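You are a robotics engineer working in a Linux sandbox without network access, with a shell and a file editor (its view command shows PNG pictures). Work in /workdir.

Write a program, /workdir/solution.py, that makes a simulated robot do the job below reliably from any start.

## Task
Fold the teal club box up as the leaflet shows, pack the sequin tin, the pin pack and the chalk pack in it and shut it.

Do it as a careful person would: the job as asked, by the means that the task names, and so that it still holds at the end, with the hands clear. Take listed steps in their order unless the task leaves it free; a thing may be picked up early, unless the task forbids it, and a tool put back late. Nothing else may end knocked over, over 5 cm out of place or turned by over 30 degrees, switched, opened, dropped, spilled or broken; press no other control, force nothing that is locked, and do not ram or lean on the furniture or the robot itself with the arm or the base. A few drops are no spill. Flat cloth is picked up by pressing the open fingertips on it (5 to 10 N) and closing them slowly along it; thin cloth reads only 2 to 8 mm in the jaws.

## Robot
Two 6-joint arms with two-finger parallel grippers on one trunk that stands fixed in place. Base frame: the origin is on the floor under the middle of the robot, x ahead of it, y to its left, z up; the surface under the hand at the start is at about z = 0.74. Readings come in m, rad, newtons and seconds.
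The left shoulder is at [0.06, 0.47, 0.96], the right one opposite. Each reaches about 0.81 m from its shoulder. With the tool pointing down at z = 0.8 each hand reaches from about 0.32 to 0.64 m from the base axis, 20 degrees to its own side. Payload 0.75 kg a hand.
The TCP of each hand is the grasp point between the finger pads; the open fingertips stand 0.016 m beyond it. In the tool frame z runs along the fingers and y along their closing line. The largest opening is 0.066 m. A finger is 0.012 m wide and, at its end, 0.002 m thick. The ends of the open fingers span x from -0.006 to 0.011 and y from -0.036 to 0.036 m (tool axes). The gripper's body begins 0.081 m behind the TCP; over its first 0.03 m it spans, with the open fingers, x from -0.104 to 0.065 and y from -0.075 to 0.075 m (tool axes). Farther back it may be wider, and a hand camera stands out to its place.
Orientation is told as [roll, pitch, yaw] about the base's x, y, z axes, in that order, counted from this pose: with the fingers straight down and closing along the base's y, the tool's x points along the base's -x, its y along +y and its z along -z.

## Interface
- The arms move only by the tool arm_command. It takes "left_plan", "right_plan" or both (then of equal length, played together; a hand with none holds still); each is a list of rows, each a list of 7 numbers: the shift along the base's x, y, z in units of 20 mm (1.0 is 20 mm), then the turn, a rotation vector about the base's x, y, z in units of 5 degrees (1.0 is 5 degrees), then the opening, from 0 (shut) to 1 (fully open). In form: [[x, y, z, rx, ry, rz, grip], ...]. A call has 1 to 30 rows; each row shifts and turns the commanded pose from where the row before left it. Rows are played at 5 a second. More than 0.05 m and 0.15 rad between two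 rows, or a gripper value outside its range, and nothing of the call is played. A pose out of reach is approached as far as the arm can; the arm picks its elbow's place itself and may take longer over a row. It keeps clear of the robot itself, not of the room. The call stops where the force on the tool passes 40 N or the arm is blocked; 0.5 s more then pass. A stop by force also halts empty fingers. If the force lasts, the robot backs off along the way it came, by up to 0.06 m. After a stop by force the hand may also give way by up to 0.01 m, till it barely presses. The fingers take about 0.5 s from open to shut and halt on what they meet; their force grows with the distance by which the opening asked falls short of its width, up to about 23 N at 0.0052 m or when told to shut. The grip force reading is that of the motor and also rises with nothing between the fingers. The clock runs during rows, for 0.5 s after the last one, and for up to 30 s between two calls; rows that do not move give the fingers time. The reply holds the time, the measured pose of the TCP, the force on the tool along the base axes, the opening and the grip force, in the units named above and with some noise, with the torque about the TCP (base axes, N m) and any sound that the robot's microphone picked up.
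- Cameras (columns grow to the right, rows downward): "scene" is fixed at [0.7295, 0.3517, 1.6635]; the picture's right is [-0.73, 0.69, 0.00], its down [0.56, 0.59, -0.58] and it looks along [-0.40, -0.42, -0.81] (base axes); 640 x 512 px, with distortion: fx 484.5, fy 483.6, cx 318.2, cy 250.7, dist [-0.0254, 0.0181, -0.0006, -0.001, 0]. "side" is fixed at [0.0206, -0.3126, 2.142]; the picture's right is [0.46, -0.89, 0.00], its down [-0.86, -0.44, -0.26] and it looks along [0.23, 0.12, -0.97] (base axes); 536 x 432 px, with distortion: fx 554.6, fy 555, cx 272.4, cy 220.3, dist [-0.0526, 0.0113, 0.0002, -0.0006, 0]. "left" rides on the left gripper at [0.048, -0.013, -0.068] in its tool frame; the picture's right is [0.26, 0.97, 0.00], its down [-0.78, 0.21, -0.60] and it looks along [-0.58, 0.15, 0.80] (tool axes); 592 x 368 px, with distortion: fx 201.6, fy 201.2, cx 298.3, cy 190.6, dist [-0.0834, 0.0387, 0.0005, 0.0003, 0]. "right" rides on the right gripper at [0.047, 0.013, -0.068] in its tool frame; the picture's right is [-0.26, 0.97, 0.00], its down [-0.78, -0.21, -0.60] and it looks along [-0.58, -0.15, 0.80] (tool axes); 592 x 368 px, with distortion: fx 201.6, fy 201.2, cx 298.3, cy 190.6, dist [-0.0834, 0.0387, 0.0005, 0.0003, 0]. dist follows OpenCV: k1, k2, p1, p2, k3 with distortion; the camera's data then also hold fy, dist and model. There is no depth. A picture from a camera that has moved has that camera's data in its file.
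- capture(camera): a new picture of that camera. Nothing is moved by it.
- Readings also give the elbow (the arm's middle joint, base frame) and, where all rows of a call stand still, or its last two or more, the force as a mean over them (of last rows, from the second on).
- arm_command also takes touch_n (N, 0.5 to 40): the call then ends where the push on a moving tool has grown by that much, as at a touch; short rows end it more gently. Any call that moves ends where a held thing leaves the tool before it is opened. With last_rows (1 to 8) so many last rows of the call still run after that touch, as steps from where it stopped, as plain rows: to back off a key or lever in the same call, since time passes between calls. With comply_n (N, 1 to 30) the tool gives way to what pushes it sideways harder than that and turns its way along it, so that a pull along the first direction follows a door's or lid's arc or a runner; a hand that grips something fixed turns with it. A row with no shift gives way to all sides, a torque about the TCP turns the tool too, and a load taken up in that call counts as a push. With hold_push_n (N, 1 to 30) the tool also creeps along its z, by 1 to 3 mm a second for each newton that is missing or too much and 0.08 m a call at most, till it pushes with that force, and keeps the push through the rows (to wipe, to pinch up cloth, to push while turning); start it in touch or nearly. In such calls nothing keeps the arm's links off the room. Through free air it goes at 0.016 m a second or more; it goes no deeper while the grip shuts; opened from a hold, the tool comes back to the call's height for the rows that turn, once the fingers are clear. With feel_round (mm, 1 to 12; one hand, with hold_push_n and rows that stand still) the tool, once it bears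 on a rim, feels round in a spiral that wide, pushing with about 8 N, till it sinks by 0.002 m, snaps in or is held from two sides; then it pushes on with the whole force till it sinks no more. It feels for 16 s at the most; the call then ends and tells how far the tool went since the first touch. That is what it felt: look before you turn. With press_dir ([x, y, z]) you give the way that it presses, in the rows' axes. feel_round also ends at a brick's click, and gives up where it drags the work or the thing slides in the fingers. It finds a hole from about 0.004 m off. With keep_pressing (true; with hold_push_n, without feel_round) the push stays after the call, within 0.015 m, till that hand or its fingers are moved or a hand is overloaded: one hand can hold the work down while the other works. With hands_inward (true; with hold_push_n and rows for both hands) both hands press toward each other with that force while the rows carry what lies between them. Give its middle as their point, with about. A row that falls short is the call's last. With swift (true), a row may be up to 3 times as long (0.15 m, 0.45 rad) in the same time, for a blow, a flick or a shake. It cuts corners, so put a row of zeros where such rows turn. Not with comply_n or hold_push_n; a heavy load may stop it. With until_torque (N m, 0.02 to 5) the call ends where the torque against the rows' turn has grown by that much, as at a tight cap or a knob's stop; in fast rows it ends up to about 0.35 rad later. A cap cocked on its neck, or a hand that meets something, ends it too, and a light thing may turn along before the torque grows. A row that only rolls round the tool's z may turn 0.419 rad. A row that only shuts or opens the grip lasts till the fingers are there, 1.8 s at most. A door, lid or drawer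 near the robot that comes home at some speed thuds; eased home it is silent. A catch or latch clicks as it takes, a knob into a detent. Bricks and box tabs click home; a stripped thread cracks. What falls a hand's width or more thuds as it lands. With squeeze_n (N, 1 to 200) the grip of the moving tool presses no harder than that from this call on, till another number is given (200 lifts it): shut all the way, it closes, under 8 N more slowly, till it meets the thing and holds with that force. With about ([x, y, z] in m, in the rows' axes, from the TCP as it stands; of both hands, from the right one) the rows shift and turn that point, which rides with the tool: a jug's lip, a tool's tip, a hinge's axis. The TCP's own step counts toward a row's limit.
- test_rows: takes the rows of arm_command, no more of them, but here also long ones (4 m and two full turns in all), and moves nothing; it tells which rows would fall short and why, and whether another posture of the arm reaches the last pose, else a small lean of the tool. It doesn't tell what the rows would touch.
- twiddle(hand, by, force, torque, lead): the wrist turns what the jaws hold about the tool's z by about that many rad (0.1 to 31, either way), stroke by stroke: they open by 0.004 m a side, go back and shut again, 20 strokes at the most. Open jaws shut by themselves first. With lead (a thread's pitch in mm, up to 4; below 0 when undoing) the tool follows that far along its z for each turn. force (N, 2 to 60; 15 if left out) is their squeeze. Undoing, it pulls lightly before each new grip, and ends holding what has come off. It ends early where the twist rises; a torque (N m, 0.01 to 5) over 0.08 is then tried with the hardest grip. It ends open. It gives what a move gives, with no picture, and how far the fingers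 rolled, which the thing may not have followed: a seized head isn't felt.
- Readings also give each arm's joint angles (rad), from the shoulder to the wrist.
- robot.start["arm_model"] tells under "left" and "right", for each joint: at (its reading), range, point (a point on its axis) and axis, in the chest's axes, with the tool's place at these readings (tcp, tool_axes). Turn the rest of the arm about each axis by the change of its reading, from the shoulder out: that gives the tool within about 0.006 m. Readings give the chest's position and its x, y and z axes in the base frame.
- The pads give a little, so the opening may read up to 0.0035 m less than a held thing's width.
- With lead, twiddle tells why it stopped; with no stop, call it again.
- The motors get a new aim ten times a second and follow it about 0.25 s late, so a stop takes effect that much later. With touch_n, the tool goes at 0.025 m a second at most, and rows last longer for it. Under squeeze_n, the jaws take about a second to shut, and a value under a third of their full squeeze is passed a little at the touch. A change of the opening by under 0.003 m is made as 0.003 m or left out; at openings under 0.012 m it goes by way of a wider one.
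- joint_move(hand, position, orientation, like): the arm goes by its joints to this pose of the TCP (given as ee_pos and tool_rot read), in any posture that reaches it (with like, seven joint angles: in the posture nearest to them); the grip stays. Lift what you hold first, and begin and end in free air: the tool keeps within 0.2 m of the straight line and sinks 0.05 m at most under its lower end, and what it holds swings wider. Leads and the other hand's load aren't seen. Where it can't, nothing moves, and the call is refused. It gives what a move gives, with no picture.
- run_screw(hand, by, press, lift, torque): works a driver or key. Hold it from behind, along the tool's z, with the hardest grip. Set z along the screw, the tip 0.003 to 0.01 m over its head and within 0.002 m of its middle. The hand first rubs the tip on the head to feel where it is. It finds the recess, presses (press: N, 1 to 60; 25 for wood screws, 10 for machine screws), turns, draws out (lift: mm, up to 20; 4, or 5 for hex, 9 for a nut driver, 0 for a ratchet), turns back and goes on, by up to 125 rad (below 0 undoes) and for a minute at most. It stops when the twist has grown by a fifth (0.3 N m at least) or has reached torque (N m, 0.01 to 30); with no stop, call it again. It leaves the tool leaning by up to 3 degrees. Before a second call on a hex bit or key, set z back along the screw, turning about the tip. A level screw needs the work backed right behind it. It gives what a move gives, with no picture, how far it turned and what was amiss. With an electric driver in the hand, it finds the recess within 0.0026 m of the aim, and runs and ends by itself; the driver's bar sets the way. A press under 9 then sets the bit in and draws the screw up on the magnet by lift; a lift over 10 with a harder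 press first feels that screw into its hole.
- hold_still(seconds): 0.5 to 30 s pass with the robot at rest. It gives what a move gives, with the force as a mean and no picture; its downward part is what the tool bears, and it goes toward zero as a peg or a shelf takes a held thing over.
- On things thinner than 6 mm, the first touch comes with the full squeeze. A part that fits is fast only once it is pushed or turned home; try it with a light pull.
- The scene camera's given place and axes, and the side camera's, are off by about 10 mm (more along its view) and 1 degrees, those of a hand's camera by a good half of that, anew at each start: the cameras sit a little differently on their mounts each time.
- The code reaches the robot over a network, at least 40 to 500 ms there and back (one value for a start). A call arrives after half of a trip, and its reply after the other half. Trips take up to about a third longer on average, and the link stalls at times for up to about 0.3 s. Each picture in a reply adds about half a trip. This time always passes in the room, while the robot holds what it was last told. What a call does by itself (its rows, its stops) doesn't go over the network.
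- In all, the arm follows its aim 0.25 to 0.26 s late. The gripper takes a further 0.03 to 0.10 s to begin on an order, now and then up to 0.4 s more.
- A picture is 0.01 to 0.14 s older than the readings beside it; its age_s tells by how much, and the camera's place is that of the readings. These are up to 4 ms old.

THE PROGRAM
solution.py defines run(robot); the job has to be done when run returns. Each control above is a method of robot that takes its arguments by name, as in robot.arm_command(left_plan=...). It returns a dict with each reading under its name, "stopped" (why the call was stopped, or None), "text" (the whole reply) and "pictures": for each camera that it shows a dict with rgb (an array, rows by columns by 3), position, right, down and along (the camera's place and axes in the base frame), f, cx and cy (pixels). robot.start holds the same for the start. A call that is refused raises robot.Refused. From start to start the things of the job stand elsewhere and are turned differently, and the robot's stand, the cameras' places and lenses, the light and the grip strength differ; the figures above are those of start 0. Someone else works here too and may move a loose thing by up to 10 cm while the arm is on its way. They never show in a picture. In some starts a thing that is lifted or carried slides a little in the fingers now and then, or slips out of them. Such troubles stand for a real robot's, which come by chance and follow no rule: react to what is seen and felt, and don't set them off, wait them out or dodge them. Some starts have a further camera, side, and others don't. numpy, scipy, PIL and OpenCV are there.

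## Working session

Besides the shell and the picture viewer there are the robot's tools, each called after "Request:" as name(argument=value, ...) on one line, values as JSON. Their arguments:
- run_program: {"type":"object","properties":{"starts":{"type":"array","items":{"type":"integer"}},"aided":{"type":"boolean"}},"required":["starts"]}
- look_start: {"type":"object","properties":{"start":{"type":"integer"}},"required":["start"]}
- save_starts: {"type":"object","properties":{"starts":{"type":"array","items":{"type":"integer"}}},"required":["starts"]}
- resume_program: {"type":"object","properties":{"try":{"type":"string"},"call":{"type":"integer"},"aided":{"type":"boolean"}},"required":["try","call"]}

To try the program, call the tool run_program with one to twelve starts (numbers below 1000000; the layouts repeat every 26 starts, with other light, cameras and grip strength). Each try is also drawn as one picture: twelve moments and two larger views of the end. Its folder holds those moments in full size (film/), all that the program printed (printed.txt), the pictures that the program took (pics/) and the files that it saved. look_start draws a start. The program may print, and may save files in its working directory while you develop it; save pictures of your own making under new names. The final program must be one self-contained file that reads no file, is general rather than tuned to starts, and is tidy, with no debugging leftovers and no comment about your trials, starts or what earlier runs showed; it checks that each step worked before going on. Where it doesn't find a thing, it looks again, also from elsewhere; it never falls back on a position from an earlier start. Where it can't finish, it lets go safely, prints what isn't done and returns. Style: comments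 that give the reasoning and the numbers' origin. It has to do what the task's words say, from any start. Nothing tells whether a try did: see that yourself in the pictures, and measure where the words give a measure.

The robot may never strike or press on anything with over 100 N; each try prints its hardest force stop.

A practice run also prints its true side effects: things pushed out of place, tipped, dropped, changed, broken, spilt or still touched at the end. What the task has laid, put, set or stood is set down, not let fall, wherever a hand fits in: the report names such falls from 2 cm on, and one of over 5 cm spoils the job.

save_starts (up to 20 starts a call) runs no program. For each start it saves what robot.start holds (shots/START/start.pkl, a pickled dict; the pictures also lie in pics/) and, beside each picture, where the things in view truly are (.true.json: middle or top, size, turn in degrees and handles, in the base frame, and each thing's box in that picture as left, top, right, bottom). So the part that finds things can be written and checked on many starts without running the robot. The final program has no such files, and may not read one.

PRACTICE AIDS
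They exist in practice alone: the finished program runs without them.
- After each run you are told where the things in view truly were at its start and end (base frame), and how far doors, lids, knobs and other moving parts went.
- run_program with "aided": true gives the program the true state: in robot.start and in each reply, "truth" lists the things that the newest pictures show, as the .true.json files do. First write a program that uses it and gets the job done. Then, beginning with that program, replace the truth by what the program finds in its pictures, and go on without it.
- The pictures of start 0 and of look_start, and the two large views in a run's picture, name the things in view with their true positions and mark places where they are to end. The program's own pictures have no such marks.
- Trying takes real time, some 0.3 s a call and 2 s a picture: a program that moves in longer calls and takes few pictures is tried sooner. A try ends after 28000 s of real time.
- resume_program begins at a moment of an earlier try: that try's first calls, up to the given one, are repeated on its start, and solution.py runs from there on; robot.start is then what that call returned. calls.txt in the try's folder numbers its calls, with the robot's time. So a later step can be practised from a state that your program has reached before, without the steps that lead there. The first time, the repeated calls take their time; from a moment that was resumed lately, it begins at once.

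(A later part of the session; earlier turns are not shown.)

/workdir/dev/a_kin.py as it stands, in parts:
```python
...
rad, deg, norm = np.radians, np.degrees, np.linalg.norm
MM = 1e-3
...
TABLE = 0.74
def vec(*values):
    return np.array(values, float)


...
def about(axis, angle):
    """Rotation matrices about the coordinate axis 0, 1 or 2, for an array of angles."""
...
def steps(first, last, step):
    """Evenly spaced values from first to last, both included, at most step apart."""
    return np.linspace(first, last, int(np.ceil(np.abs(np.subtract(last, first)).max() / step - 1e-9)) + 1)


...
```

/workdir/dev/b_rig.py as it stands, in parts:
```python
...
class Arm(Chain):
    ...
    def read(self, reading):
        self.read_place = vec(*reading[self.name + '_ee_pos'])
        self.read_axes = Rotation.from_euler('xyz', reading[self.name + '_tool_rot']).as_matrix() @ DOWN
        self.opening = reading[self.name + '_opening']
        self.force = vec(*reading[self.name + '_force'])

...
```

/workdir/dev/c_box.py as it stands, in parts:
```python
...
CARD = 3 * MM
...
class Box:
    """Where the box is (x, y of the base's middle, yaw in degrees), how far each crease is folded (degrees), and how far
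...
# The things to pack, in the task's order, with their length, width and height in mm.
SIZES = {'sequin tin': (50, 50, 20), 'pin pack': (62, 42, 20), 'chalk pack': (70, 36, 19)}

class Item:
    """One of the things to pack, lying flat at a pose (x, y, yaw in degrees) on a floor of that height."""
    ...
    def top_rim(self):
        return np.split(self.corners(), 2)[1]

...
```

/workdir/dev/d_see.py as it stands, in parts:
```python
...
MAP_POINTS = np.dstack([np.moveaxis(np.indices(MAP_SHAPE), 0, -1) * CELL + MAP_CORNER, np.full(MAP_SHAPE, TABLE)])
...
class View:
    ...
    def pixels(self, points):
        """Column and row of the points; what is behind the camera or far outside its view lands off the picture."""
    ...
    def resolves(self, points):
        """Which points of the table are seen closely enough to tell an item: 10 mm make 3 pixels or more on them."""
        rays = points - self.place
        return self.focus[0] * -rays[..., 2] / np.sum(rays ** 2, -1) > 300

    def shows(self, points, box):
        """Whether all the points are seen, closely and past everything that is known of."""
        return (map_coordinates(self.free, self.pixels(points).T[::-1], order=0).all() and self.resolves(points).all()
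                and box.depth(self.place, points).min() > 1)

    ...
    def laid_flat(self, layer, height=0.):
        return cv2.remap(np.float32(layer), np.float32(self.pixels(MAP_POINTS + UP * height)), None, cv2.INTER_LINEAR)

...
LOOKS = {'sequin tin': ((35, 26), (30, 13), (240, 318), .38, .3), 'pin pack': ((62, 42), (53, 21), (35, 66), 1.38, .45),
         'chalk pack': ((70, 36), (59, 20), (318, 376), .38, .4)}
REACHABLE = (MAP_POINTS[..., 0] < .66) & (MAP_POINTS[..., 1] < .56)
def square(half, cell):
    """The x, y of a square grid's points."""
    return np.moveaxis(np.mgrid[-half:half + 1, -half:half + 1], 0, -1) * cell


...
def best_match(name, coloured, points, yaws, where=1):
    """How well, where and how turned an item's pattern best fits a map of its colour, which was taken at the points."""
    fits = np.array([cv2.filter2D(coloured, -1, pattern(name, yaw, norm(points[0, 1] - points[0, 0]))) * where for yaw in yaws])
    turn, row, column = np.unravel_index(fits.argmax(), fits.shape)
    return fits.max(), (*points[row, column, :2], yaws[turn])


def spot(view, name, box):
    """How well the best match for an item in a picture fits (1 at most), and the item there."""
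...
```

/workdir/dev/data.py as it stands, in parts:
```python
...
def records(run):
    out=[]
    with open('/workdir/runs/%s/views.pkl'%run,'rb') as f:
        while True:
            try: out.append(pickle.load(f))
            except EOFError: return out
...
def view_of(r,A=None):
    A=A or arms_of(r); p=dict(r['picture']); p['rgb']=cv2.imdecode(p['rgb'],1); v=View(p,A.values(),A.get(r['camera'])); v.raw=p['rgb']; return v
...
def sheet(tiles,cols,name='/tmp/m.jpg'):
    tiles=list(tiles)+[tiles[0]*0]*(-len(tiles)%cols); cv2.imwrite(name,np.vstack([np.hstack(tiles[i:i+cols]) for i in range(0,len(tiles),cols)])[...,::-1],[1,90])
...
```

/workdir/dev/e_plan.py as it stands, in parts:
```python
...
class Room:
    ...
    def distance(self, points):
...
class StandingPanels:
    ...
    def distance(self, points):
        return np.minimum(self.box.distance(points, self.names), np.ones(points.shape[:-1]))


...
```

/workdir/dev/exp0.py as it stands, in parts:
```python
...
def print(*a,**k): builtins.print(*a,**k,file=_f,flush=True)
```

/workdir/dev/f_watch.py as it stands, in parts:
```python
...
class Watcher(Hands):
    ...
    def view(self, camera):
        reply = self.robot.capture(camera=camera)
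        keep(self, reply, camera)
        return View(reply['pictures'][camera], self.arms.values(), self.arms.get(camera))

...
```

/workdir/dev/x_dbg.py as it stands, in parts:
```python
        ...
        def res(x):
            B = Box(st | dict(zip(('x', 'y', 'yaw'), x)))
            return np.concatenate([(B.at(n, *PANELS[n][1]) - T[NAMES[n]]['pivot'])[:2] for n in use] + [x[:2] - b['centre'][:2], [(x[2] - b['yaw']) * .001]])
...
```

```bash
cd /workdir/dev; cat off.py; cat > v20.py <<'EOF'
exec(open('data.py').read())
R=[r for r in records('088_start1080') if r['kind']=='view' and 49<=r['n']<=345]
tiles=[]
for r in R:
    if r['camera'] not in('left',): continue
    v=view_of(r); box=Box(r['box'])
    fit,it=spot(v,'chalk pack',box)
    if not it or fit<.2: continue
    print(r['n'],r['camera'],round(fit,2),it.pose*[1e3,1e3,1], v.place)
    if len(tiles)<12:
        p=np.int32(v.pixels(it.middle))
        im=cv2.copyMakeBorder(v.raw,100,100,100,100,0)[p[1]+30:p[1]+170,p[0]+30:p[0]+170]
        (low, high), pale, dark = LOOKS['chalk pack'][2:]
        hue, saturation, brightness = np.moveaxis(v.hsv, -1, 0)
        wood = np.median(np.r_[v.hsv[v.wooden], [[38, .4, 170]] * 2000], axis=0)
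        col=np.dstack([((hue - low) % 360 < high - low), (saturation > pale * wood[1]), (brightness > dark * wood[2])]).astype(np.uint8)*255
        cm=cv2.copyMakeBorder(col,100,100,100,100,0)[p[1]+30:p[1]+170,p[0]+30:p[0]+170]
        t=cv2.resize(np.hstack([im,cm]),None,fx=1.5,fy=1.5); cv2.putText(t,'%d %.2f'%(r['n'],fit),(3,14),0,.5,(255,0,0),1)
        tiles.append(t)
sheet(tiles,3)
EOF
python3 v20.py
```

```text
import os,sys,pickle
os.chdir('/workdir/dev')
src=''.join(open(f).read() for f in os.environ.get('PARTS','a_kin.py b_rig.py c_box.py d_see.py e_plan.py f_hands.py f_watch.py g_move.py g_fold.py h_pack.py i_shut.py j_job.py x_dbg.py t_job.py').split())
exec(src.replace("_f = open('out.txt', 'w')","_f = sys.stdout"))
class Fake:
    Refused=Exception
    def __init__(s,n=23): s.start=pickle.load(open('/workdir/shots/%d/start.pkl'%n,'rb'))
def load(run,name):
    u = _U(open('/workdir/runs/%s/%s.ckpt' % (run, name), 'rb')); u.robot = Counted(Fake()); u.robot.n, T, job = u.load(); TRUTH.update(T); return job
def desc(g):
    z=g.axes[:,2]; p=g.ways[0].points[-1]; q=g.path(g.ways[0]).q[-1]; away=deg(np.arctan2(*(p-g.arm.shoulder)[1::-1]))
    return '%s tilt %.0f head %.0f up_tool %s merit %.2f q %s'%(g.arm.name,deg(np.arccos(-z[2])),deg(np.arctan2(z[1],z[0]))-away,np.round(g.axes[2],2).tolist(),g.merit,deg(q))
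def why(g,ways,bare=FINGERS):
    arm=g.arm
    for i,way in enumerate(ways):
        for box,point,opening,force,turn in way.samples():
            q=arm.postures(point,spin(turn)@g.axes,opening,g.finger); b=arm.balls(q,opening); d=np.where(bare,1,box.distance(b)-BALL_RADII); r=bench_gap(b)
            print(i,(point-box.middle)@box.axes*1000,'q',deg(q),'room %.2f'%joint_room(q),'box %.0f@%d'%(d.min()*1e3,d.argmin()),'room %.0f@%d'%(r.min()*1e3,r.argmin()))
51 left 0.42 [291. 265. 122.] [0.3 0.5 1. ]
60 left 0.22 [292. 252. 120.] [0.3 0.3 0.9]
62 left 0.34 [297. 254. 120.] [0.4 0.4 1.1]
81 left 0.36 [286. 266. 123.] [0.2 0.5 1. ]
87 left 0.69 [290. 253. 121.] [0.3 0.5 1.1]
95 left 0.37 [297. 254. 121.] [0.4 0.4 1.1]
103 left 0.4 [293. 261. 122.] [0.3 0.4 1. ]
109 left 0.21 [293. 252. 118.] [0.3 0.3 0.9]
111 left 0.8 [294. 249. 121.] [0.1 0.4 1. ]
120 left 0.42 [291. 265. 121.] [0.3 0.5 1. ]
125 left 0.27 [292. 252. 119.] [0.3 0.3 0.9]
127 left 0.36 [297. 254. 121.] [0.4 0.4 1.1]
135 left 0.29 [292. 257. 122.] [0.3 0.3 1. ]
146 left 0.3 [262. 234. 121.] [0.2 0.2 1. ]
152 left 0.41 [291. 268. 119.] [0.3 0.6 1. ]
158 left 0.81 [291. 252. 120.] [0.3 0.3 0.9]
173 left 0.36 [297. 254. 120.] [0.4 0.4 1.1]
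181 left 0.4 [292. 262. 122.] [0.3 0.4 0.9]
189 left 0.79 [293. 249. 121.] [0.1 0.4 1. ]
198 left 0.42 [290. 265. 122.] [0.3 0.5 1. ]
204 left 0.21 [293. 253. 117.] [0.3 0.3 0.9]
206 left 0.33 [297. 254. 121.] [0.4 0.4 1.1]
214 left 0.3 [293. 257. 121.] [0.3 0.3 1. ]
231 left 0.21 [290. 248. 121.] [0.2 0.3 1. ]
245 left 0.41 [292. 261. 121.] [0.3 0.4 1. ]
254 left 0.41 [291. 265. 121.] [0.3 0.5 1. ]
260 left 0.3 [292. 252. 119.] [0.3 0.3 0.9]
270 left 0.39 [297. 254. 118.] [0.4 0.4 1.1]
278 left 0.76 [293. 249. 121.] [0.1 0.4 1. ]
286 left 0.35 [292. 258. 115.] [0.4 0.5 1.1]
294 left 0.42 [292. 262. 121.] [0.3 0.4 1. ]
303 left 0.41 [291. 264. 121.] [0.2 0.5 1. ]
308 left 0.8 [293. 249. 122.] [0.1 0.4 1. ]
316 left 0.68 [293. 251. 121.] [0.4 0.4 1.1]
332 left 0.57 [291. 253. 120.] [0.4 0.5 1.1]
338 left 0.55 [292. 251. 120.] [0.3 0.3 0.9]
343 left 0.4 [339. 179.  30.] [0.3 0.3 0.9]
```

View /tmp/m.jpg

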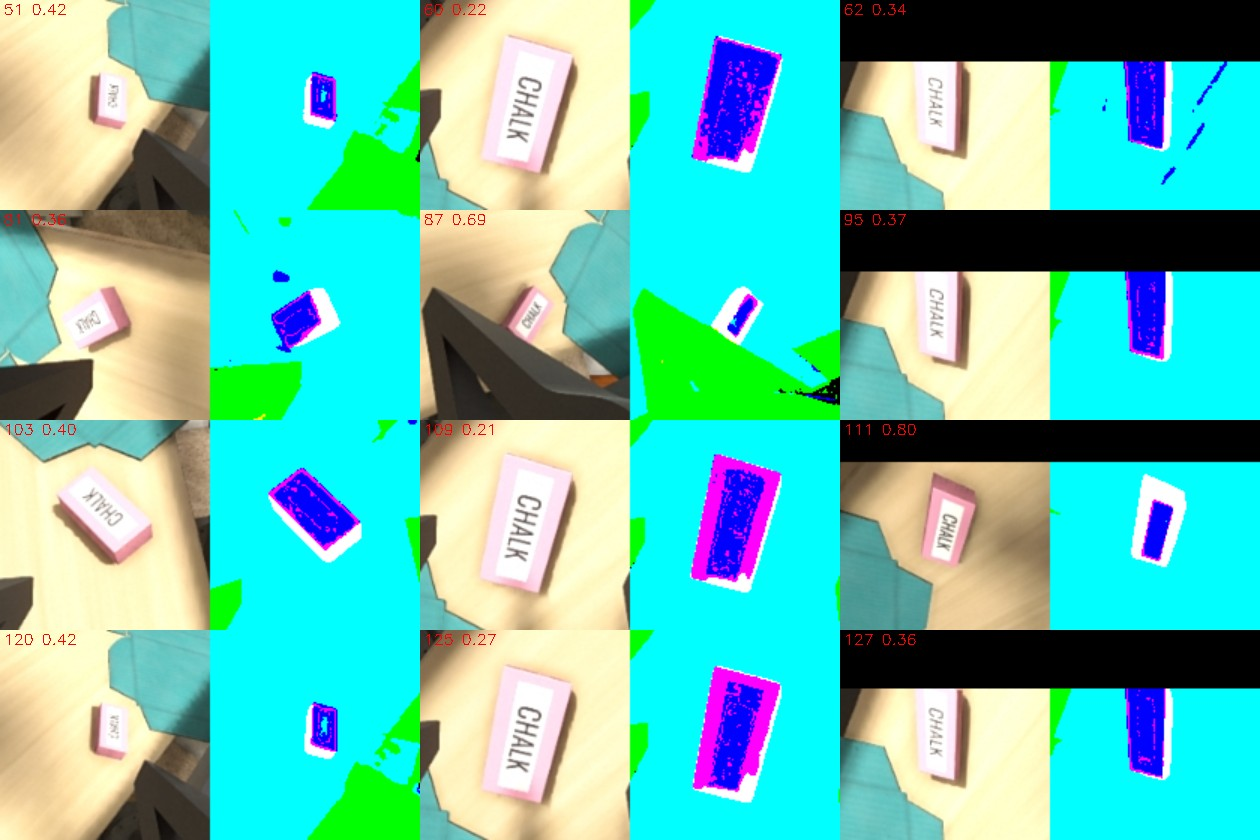

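```bash
cd /workdir/dev; cat > v21.py <<'EOF'
exec(open('data.py').read())
R=[r for r in records('088_start1080') if r['kind']=='view' and r['n'] in (51,60,62,81,103,109,111,125,158,338)]
it=Item('chalk pack',(.292,.250,121),TABLE)
for r in R:
    v=view_of(r)
    ax=about(2,rad(121)); top=vec(.292,.250,TABLE+SIZES['chalk pack'][2]*MM)
    def col(pts,layer):
        p=v.pixels(top+np.array(pts)*MM@ax.T); return np.median([[map_coordinates(layer[...,k].astype(float),p.T[::-1],order=1) for k in range(3)]][0],axis=1)
    fr=[(x,y,0) for x in range(-30,31,5) for y in(-14,14)]; lb=[(x,y,0) for x in range(-26,27,4) for y in(-7.5,7.5)]; wd=[(x,y,-20) for x in range(-30,31,5) for y in(-40,40)]
    print(r['n'],'frame',col(fr,v.raw),col(fr,v.rgb),col(fr,v.hsv)*[1,100,1],'label',col(lb,v.raw),col(lb,v.rgb),'wood',col(wd,v.raw),col(wd,v.rgb))
EOF
python3 v21.py; ls -d ../runs/*/views.pkl | wc -l; du -sh ../runs; df -h /workdir | tail -1; nproc
```

```text
51 frame [254.3 239.8 245.9] [254.1 240.4 244. ] [208.3   6.  254.1] label [255.  253.1 254.7] [254.1 250.3 252.3] wood [255.  252.6 201. ] [254.8 252.5 200.9]
60 frame [254.8 230.9 248. ] [254.8 230.7 247.9] [317.4   9.5 254.8] label [255.  254.8 255. ] [254.8 254.2 254.5] wood [254.9 254.8 207.1] [254.8 254.6 207.1]
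62 frame [255.  241.8 254.3] [254.8 241.7 253.8] [304.5   5.1 254.8] label [255.  254.7 254.8] [254.5 253.8 253.7] wood [255.  254.9 216.5] [254.8 254.8 216.5]
81 frame [254.7 232.9 250.3] [254.6 232.9 249.9] [312.    8.6 254.6] label [255.  254.5 255. ] [254.7 253.5 253.6] wood [254.8 248.1 190.7] [254.8 248.1 190.7]
103 frame [254.5 236.  249.3] [254.5 236.2 248.8] [318.2   7.2 254.5] label [255.  254.4 255. ] [254.7 252.8 254.4] wood [254.9 253.8 205.6] [254.8 254.2 205.3]
109 frame [254.8 227.7 243.9] [254.8 227.8 244.1] [322.9  10.6 254.8] label [255.  254.9 255. ] [254.8 254.1 254.5] wood [254.9 252.3 203.5] [254.7 252.3 203.7]
111 frame [253.1 171.  190.2] [253.9 171.6 190. ] [346.7  32.2 253.9] label [253.9 239.6 240.7] [252.8 233.8 235.3] wood [199.5 171.5 127.1] [204.4 171.4 125.6]
125 frame [254.6 224.6 240.7] [254.7 224.5 241.1] [327.   11.8 254.7] label [255.  254.8 254.8] [254.7 253.7 254.2] wood [255.  249.8 201.1] [254.9 249.9 201.2]
158 frame [254.6 216.6 233. ] [254.6 216.4 233. ] [334.3  14.8 254.6] label [255.  250.  248.4] [254.5 248.8 247.5] wood [254.8 241.2 194.4] [254.7 241.2 194.6]
338 frame [254.8 219.7 235.7] [254.7 219.8 235.9] [332.   13.6 254.7] label [255.  254.1 252.1] [254.7 252.7 251.4] wood [254.9 244.2 197.1] [254.7 244.5 197.3]
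85
9.7G	../runs
/dev/vda        252G   12G   71G  14% /
2
```

```bash
cd /workdir/dev; cat v19.py; cat v18.py; ls ../runs/*/views.pkl | sed 's/.*runs.//; s/.views.pkl//' | tr '\n' ' '; python3 - <<'EOF'
import glob,cv2,numpy as np
out=[]
for d in sorted(glob.glob('/workdir/shots/*/pics/*left*.png'))+sorted(glob.glob('/workdir/shots/*/pics/*right*.png')):
    im=cv2.imread(d); out.append(((im[...,2]>250).mean(),d))
out.sort(reverse=True); print(len(out)); print(*out[:12],sep='\n')
EOF
```

```text
exec(open('/workdir/dev/data.py').read())
def log(*a,**k): pass
tiles=[]
for s in (1053,1055,1058,1041,1044):
    run='083_start%d'%s
    for r,vs in events(run,['look']):
        if r['expected'].get('back')==14: break
    V=[view_of(x) for x in vs]
    T=Box(r['found']|{k:r['true'][k] for k in PANELS if k!='base'})
    F=Box(r['found'])
    for nm,B in ('found',F),('true',T),('exp',Box(r['before'])):
        B,*_=refined(V,B,[],(6,4)); a0=agreement(V,B)
        B,so,fo=refined(V,B,[n for n in PANELS if B.state[n] or n in('back','lid')],(5,3,2.5))
        print(s,nm,round(a0),round(agreement(V,B)),fo.sum(),so.sum(),{k:round(B.state[k]) for k in('back','lid','flap')})
        if s==1053 and nm!='exp': tiles+=[draw(v,B,scale=1.5) for v in V]
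sheet(tiles,2)
exec(open('/workdir/dev/data.py').read())
import glob
def log(*a,**k): pass
bal=View.balanced
for run in ['078_start140']:
    R=[r for r in records(run) if r['kind']=='view' and r['box'] and r['camera'] in('left','right')]; res={}
    for r in R:
        T={t['name']:t for t in r['truth'] or []}
        for mode in 0,1:
            View.balanced=bal if mode else (lambda s,rgb:rgb); v=view_of(r)
            for n in SIZES:
                f,i=spot(v,n,Box(r['box'])); t=T.get(n); hit=bool(t and i and norm(i.pose[:2]-t['centre'][:2])<.015)
                res.setdefault((n,mode,hit),[]).append(f)
    print(run[-3:],' | '.join('%s %s'%(n[:3],' -> '.join('hit %d med %.2f false max %.2f'%(sum(f>.38 for f in res.get((n,m,True),[])),np.median(res.get((n,m,True),[0])),max(res.get((n,m,False),[0]))) for m in (0,1))) for n in SIZES))
061_start0 061_start23 061_start9 062_start104 062_start108 062_start110 062_start116 062_start119 062_start123 063_start108 064_start108 066_start110 067_start119 070_start110 071_start110 072_start123 073_start123 074_start105 074_start106 074_start107 074_start109 074_start111 074_start112 074_start113 074_start114 074_start115 074_start117 074_start118 074_start128 075_start118 076_start120 076_start121 076_start122 076_start124 076_start125 076_start126 076_start127 076_start129 076_start130 076_start132 076_start134 076_start144 077_start122 078_start122 078_start129 078_start135 078_start136 078_start137 078_start138 078_start139 078_start140 078_start141 078_start142 078_start143 078_start145 079_start122 080_start142 082_start142 083_start1041 083_start1043 083_start1044 083_start1046 083_start1052 083_start1053 083_start1054 083_start1055 083_start1056 083_start1057 083_start1058 083_start1059 085_start1054 086_start1054 087_start1054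 088_start1069 088_start1072 088_start1073 088_start1074 088_start1075 088_start1076 088_start1077 088_start1078 088_start1079 088_start1080 088_start1081 088_start1082 52
(np.float64(0.17895766010575792), '/workdir/shots/20/pics/000_left.png')
(np.float64(0.08641946974148061), '/workdir/shots/0/pics/000_right.png')
(np.float64(0.05980555963572268), '/workdir/shots/10/pics/000_right.png')
(np.float64(0.05263109576968272), '/workdir/shots/25/pics/000_left.png')
(np.float64(0.049243537015276145), '/workdir/shots/25/pics/000_right.png')
(np.float64(0.049023207990599296), '/workdir/shots/1/pics/000_left.png')
(np.float64(0.02712801116333725), '/workdir/shots/1/pics/000_right.png')
(np.float64(0.027017846650998826), '/workdir/shots/17/pics/000_right.png')
(np.float64(0.025668331374853113), '/workdir/shots/8/pics/000_left.png')
(np.float64(0.020935847532314925), '/workdir/shots/20/pics/000_right.png')
(np.float64(0.020683387191539365), '/workdir/shots/23/pics/000_left.png')
(np.float64(0.015721393948296122), '/workdir/shots/13/pics/000_left.png')
```

```bash
cd /workdir/dev; cat > v22.py <<'EOF'
exec(open('data.py').read())
import glob
out=[]
for f in sorted(glob.glob('../runs/*/views.pkl')):
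    run=f.split('/')[2]
    if run[:3]<'074': continue
    try: R=[r for r in records(run) if r['kind']=='view' and r['box'] and r['camera'] in('left','right')]
    except Exception as e: print(run,e); continue
    b=[(cv2.imdecode(r['picture']['rgb'],cv2.IMREAD_REDUCED_COLOR_4)[...,0]>250).mean() for r in R[::6]]
    if b: out.append((np.mean(b),np.max(b),run))
out.sort(reverse=True)
for o in out[:14]: print('%.2f %.2f %s'%o)
EOF
time python3 v22.py
```

```text
0.19 0.43 088_start1080
0.16 0.38 074_start107
0.15 0.33 088_start1079
0.10 0.37 083_start1044
0.09 0.24 076_start120
0.08 0.34 074_start117
0.07 0.29 076_start132
0.06 0.32 078_start137
0.05 0.27 088_start1076
0.05 0.12 076_start144
0.03 0.17 088_start1072
0.03 0.42 076_start121
0.02 0.27 088_start1074
0.02 0.12 077_start122
real	0m12.711s
user	0m8.698s
sys	0m2.860s
```

```bash
cd /workdir/dev; cat > v23.py <<'EOF'
exec(open('data.py').read())
def log(*a,**k): pass
def spot2(view, name, box, mode):
    (low, high), pale, dark = LOOKS[name][2:]
    hue, saturation, brightness = np.moveaxis(view.hsv, -1, 0)
    wood = np.median(np.r_[view.hsv[view.wooden], [[38, .4, 170]] * 2000], axis=0)
    coloured = ((hue - low) % 360 < high - low) & (saturation > pale * wood[1]) & (brightness > dark * wood[2])
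    red,green,blue=np.moveaxis(view.rgb,-1,0)
    if mode and name=='chalk pack': coloured|=(red>245)&(blue>green+mode)
    coloured=np.float32(coloured)
    height = SIZES[name][2] * MM
    flat = view.laid_flat(coloured, height)
    if flat.sum() < 30:
        return 0, None
    _, (x, y, yaw) = best_match(name, flat, MAP_POINTS, steps(0, 165, 15), REACHABLE & view.resolves(MAP_POINTS))
    floor = TABLE + CARD * (box.distance(vec(x, y, TABLE + CARD)) < .002)
    points = np.dstack([square(60, MM) + (x, y), np.full((121, 121), floor + height)])
    flat = cv2.remap(coloured, np.float32(view.pixels(points)), None, cv2.INTER_LINEAR)
    fit, pose = best_match(name, flat, points, yaw + steps(-14, 14, 1), np.abs(square(60, 1)).max(-1) < 12)
    return fit, Item(name, pose, floor)
for run in sys.argv[1:]:
    R=[r for r in records(run) if r['kind']=='view' and r['box'] and r['camera'] in('left','right')][::2]; res={}
    last={}
    for r in R:
        T={t['name']:t for t in r['truth'] or []}; last|=T
        v=view_of(r); box=Box(r['box'])
        for n,m in (('sequin tin',0),('pin pack',0),('chalk pack',0),('chalk pack',4),('chalk pack',7)):
            f,i=spot2(v,n,box,m); t=last.get(n); hit=bool(t and i and norm(i.pose[:2]-t['centre'][:2])<.022)
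            vis=bool(t and v.shows(Item(n,(*t['centre'][:2],t['yaw']),TABLE).top_rim(),box))
            res.setdefault((n,m),[]).append((f,hit,vis))
    s=run[-4:]
    for k,x in res.items():
        x=np.array(x,float); vis=x[x[:,2]>0]; g=vis[:,0]*vis[:,1]
        s+=' | %s%d n%d q10 %.2f med %.2f F %.2f'%(k[0][:3],k[1],len(vis),*(np.percentile(g,[10,50]) if len(g) else (0,0)),x[x[:,1]==0,0].max(initial=0))
    print(s,flush=True)
EOF
(timeout 550 python3 v23.py 088_start1080 088_start1079 076_start120 076_start132 088_start1076 > /tmp/a.txt & timeout 550 python3 v23.py 074_start107 083_start1044 074_start117 078_start137 076_start121 088_start1069 > /tmp/b.txt; wait); cat /tmp/a.txt /tmp/b.txt
```

```text
1080 | seq0 n13 q10 0.71 med 0.80 F 0.36 | pin0 n8 q10 0.52 med 0.72 F 0.34 | cha0 n32 q10 0.10 med 0.42 F 0.41 | cha4 n32 q10 0.58 med 0.81 F 0.38 | cha7 n32 q10 0.46 med 0.79 F 0.39
1079 | seq0 n9 q10 0.57 med 0.76 F 0.35 | pin0 n7 q10 0.57 med 0.72 F 0.43 | cha0 n12 q10 0.77 med 0.81 F 0.46 | cha4 n12 q10 0.76 med 0.77 F 0.48 | cha7 n12 q10 0.77 med 0.78 F 0.47
t120 | seq0 n12 q10 0.67 med 0.76 F 0.36 | pin0 n6 q10 0.27 med 0.57 F 0.48 | cha0 n10 q10 0.67 med 0.74 F 0.32 | cha4 n10 q10 0.67 med 0.76 F 0.32 | cha7 n10 q10 0.67 med 0.75 F 0.32
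t132 | seq0 n13 q10 0.31 med 0.77 F 0.36 | pin0 n12 q10 0.05 med 0.59 F 0.35 | cha0 n10 q10 0.70 med 0.77 F 0.43 | cha4 n10 q10 0.70 med 0.76 F 0.43 | cha7 n10 q10 0.70 med 0.77 F 0.43
1076 | seq0 n8 q10 0.52 med 0.81 F 0.37 | pin0 n7 q10 0.43 med 0.79 F 0.32 | cha0 n12 q10 0.67 med 0.75 F 0.44 | cha4 n12 q10 0.65 med 0.74 F 0.44 | cha7 n12 q10 0.67 med 0.76 F 0.44
t107 | seq0 n9 q10 0.50 med 0.72 F 0.36 | pin0 n8 q10 0.15 med 0.60 F 0.42 | cha0 n13 q10 0.78 med 0.84 F 0.42 | cha4 n13 q10 0.79 med 0.84 F 0.42 | cha7 n13 q10 0.81 med 0.84 F 0.42
1044 | seq0 n10 q10 0.61 med 0.69 F 0.33 | pin0 n8 q10 0.69 med 0.71 F 0.37 | cha0 n12 q10 0.71 med 0.75 F 0.42 | cha4 n12 q10 0.71 med 0.77 F 0.42 | cha7 n12 q10 0.72 med 0.78 F 0.42
t117 | seq0 n8 q10 0.54 med 0.79 F 0.35 | pin0 n5 q10 0.63 med 0.68 F 0.35 | cha0 n8 q10 0.38 med 0.71 F 0.37 | cha4 n8 q10 0.56 med 0.73 F 0.14 | cha7 n8 q10 0.43 med 0.73 F 0.37
t137 | seq0 n15 q10 0.53 med 0.76 F 0.36 | pin0 n13 q10 0.62 med 0.82 F 0.33 | cha0 n17 q10 0.64 med 0.78 F 0.47 | cha4 n17 q10 0.64 med 0.78 F 0.47 | cha7 n17 q10 0.64 med 0.78 F 0.47
t121 | seq0 n8 q10 0.50 med 0.75 F 0.36 | pin0 n7 q10 0.35 med 0.76 F 0.51 | cha0 n8 q10 0.65 med 0.69 F 0.44 | cha4 n8 q10 0.65 med 0.69 F 0.44 | cha7 n8 q10 0.65 med 0.71 F 0.44
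1069 | seq0 n10 q10 0.64 med 0.74 F 0.31 | pin0 n10 q10 0.19 med 0.67 F 0.37 | cha0 n6 q10 0.33 med 0.76 F 0.42 | cha4 n6 q10 0.33 med 0.76 F 0.42 | cha7 n6 q10 0.33 med 0.76 F 0.42
```

```bash
cd /workdir/dev; cat > v24.py <<'EOF'
exec(open('data.py').read())
def log(*a,**k): pass
n=sys.argv[1]; tiles=[]
for run in sys.argv[2:]:
    R=[r for r in records(run) if r['kind']=='view' and r['box'] and r['camera'] in('left','right')]; last={}; k=0
    for r in R:
        last|={t['name']:t for t in r['truth'] or []}; t=last.get(n)
        if not t: continue
        v=view_of(r); box=Box(r['box']); it=Item(n,(*t['centre'][:2],t['yaw']),TABLE)
        if not v.shows(it.top_rim(),box): continue
        f,i=spot(v,n,box); hit=bool(i and norm(i.pose[:2]-t['centre'][:2])<.022)
        if f*hit>.5 or k>=4: continue
        k+=1
        p=np.int32(v.pixels(it.middle)); cut=lambda a:cv2.copyMakeBorder(a,100,100,100,100,0)[p[1]+40:p[1]+160,p[0]+40:p[0]+160]
        (low, high), pale, dark = LOOKS[n][2:]
        hue, saturation, brightness = np.moveaxis(v.hsv, -1, 0)
        wood = np.median(np.r_[v.hsv[v.wooden], [[38, .4, 170]] * 2000], axis=0)
        col=np.dstack([((hue - low) % 360 < high - low), (saturation > pale * wood[1]), (brightness > dark * wood[2])]).astype(np.uint8)*255
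        im=cv2.resize(np.hstack([cut(v.raw),cut(col)]),None,fx=1.3,fy=1.3); cv2.putText(im,'%s %d %.2f %d s%.2f'%(run[-4:],r['n'],f,hit,wood[1]),(3,14),0,.45,(255,0,0),1)
        tiles.append(im)
sheet(tiles,4)
EOF
time python3 v24.py 'pin pack' 076_start120 076_start132 074_start107 076_start121 088_start1069
```

```text
real	0m49.164s
user	1m15.494s
sys	0m0.642s
```

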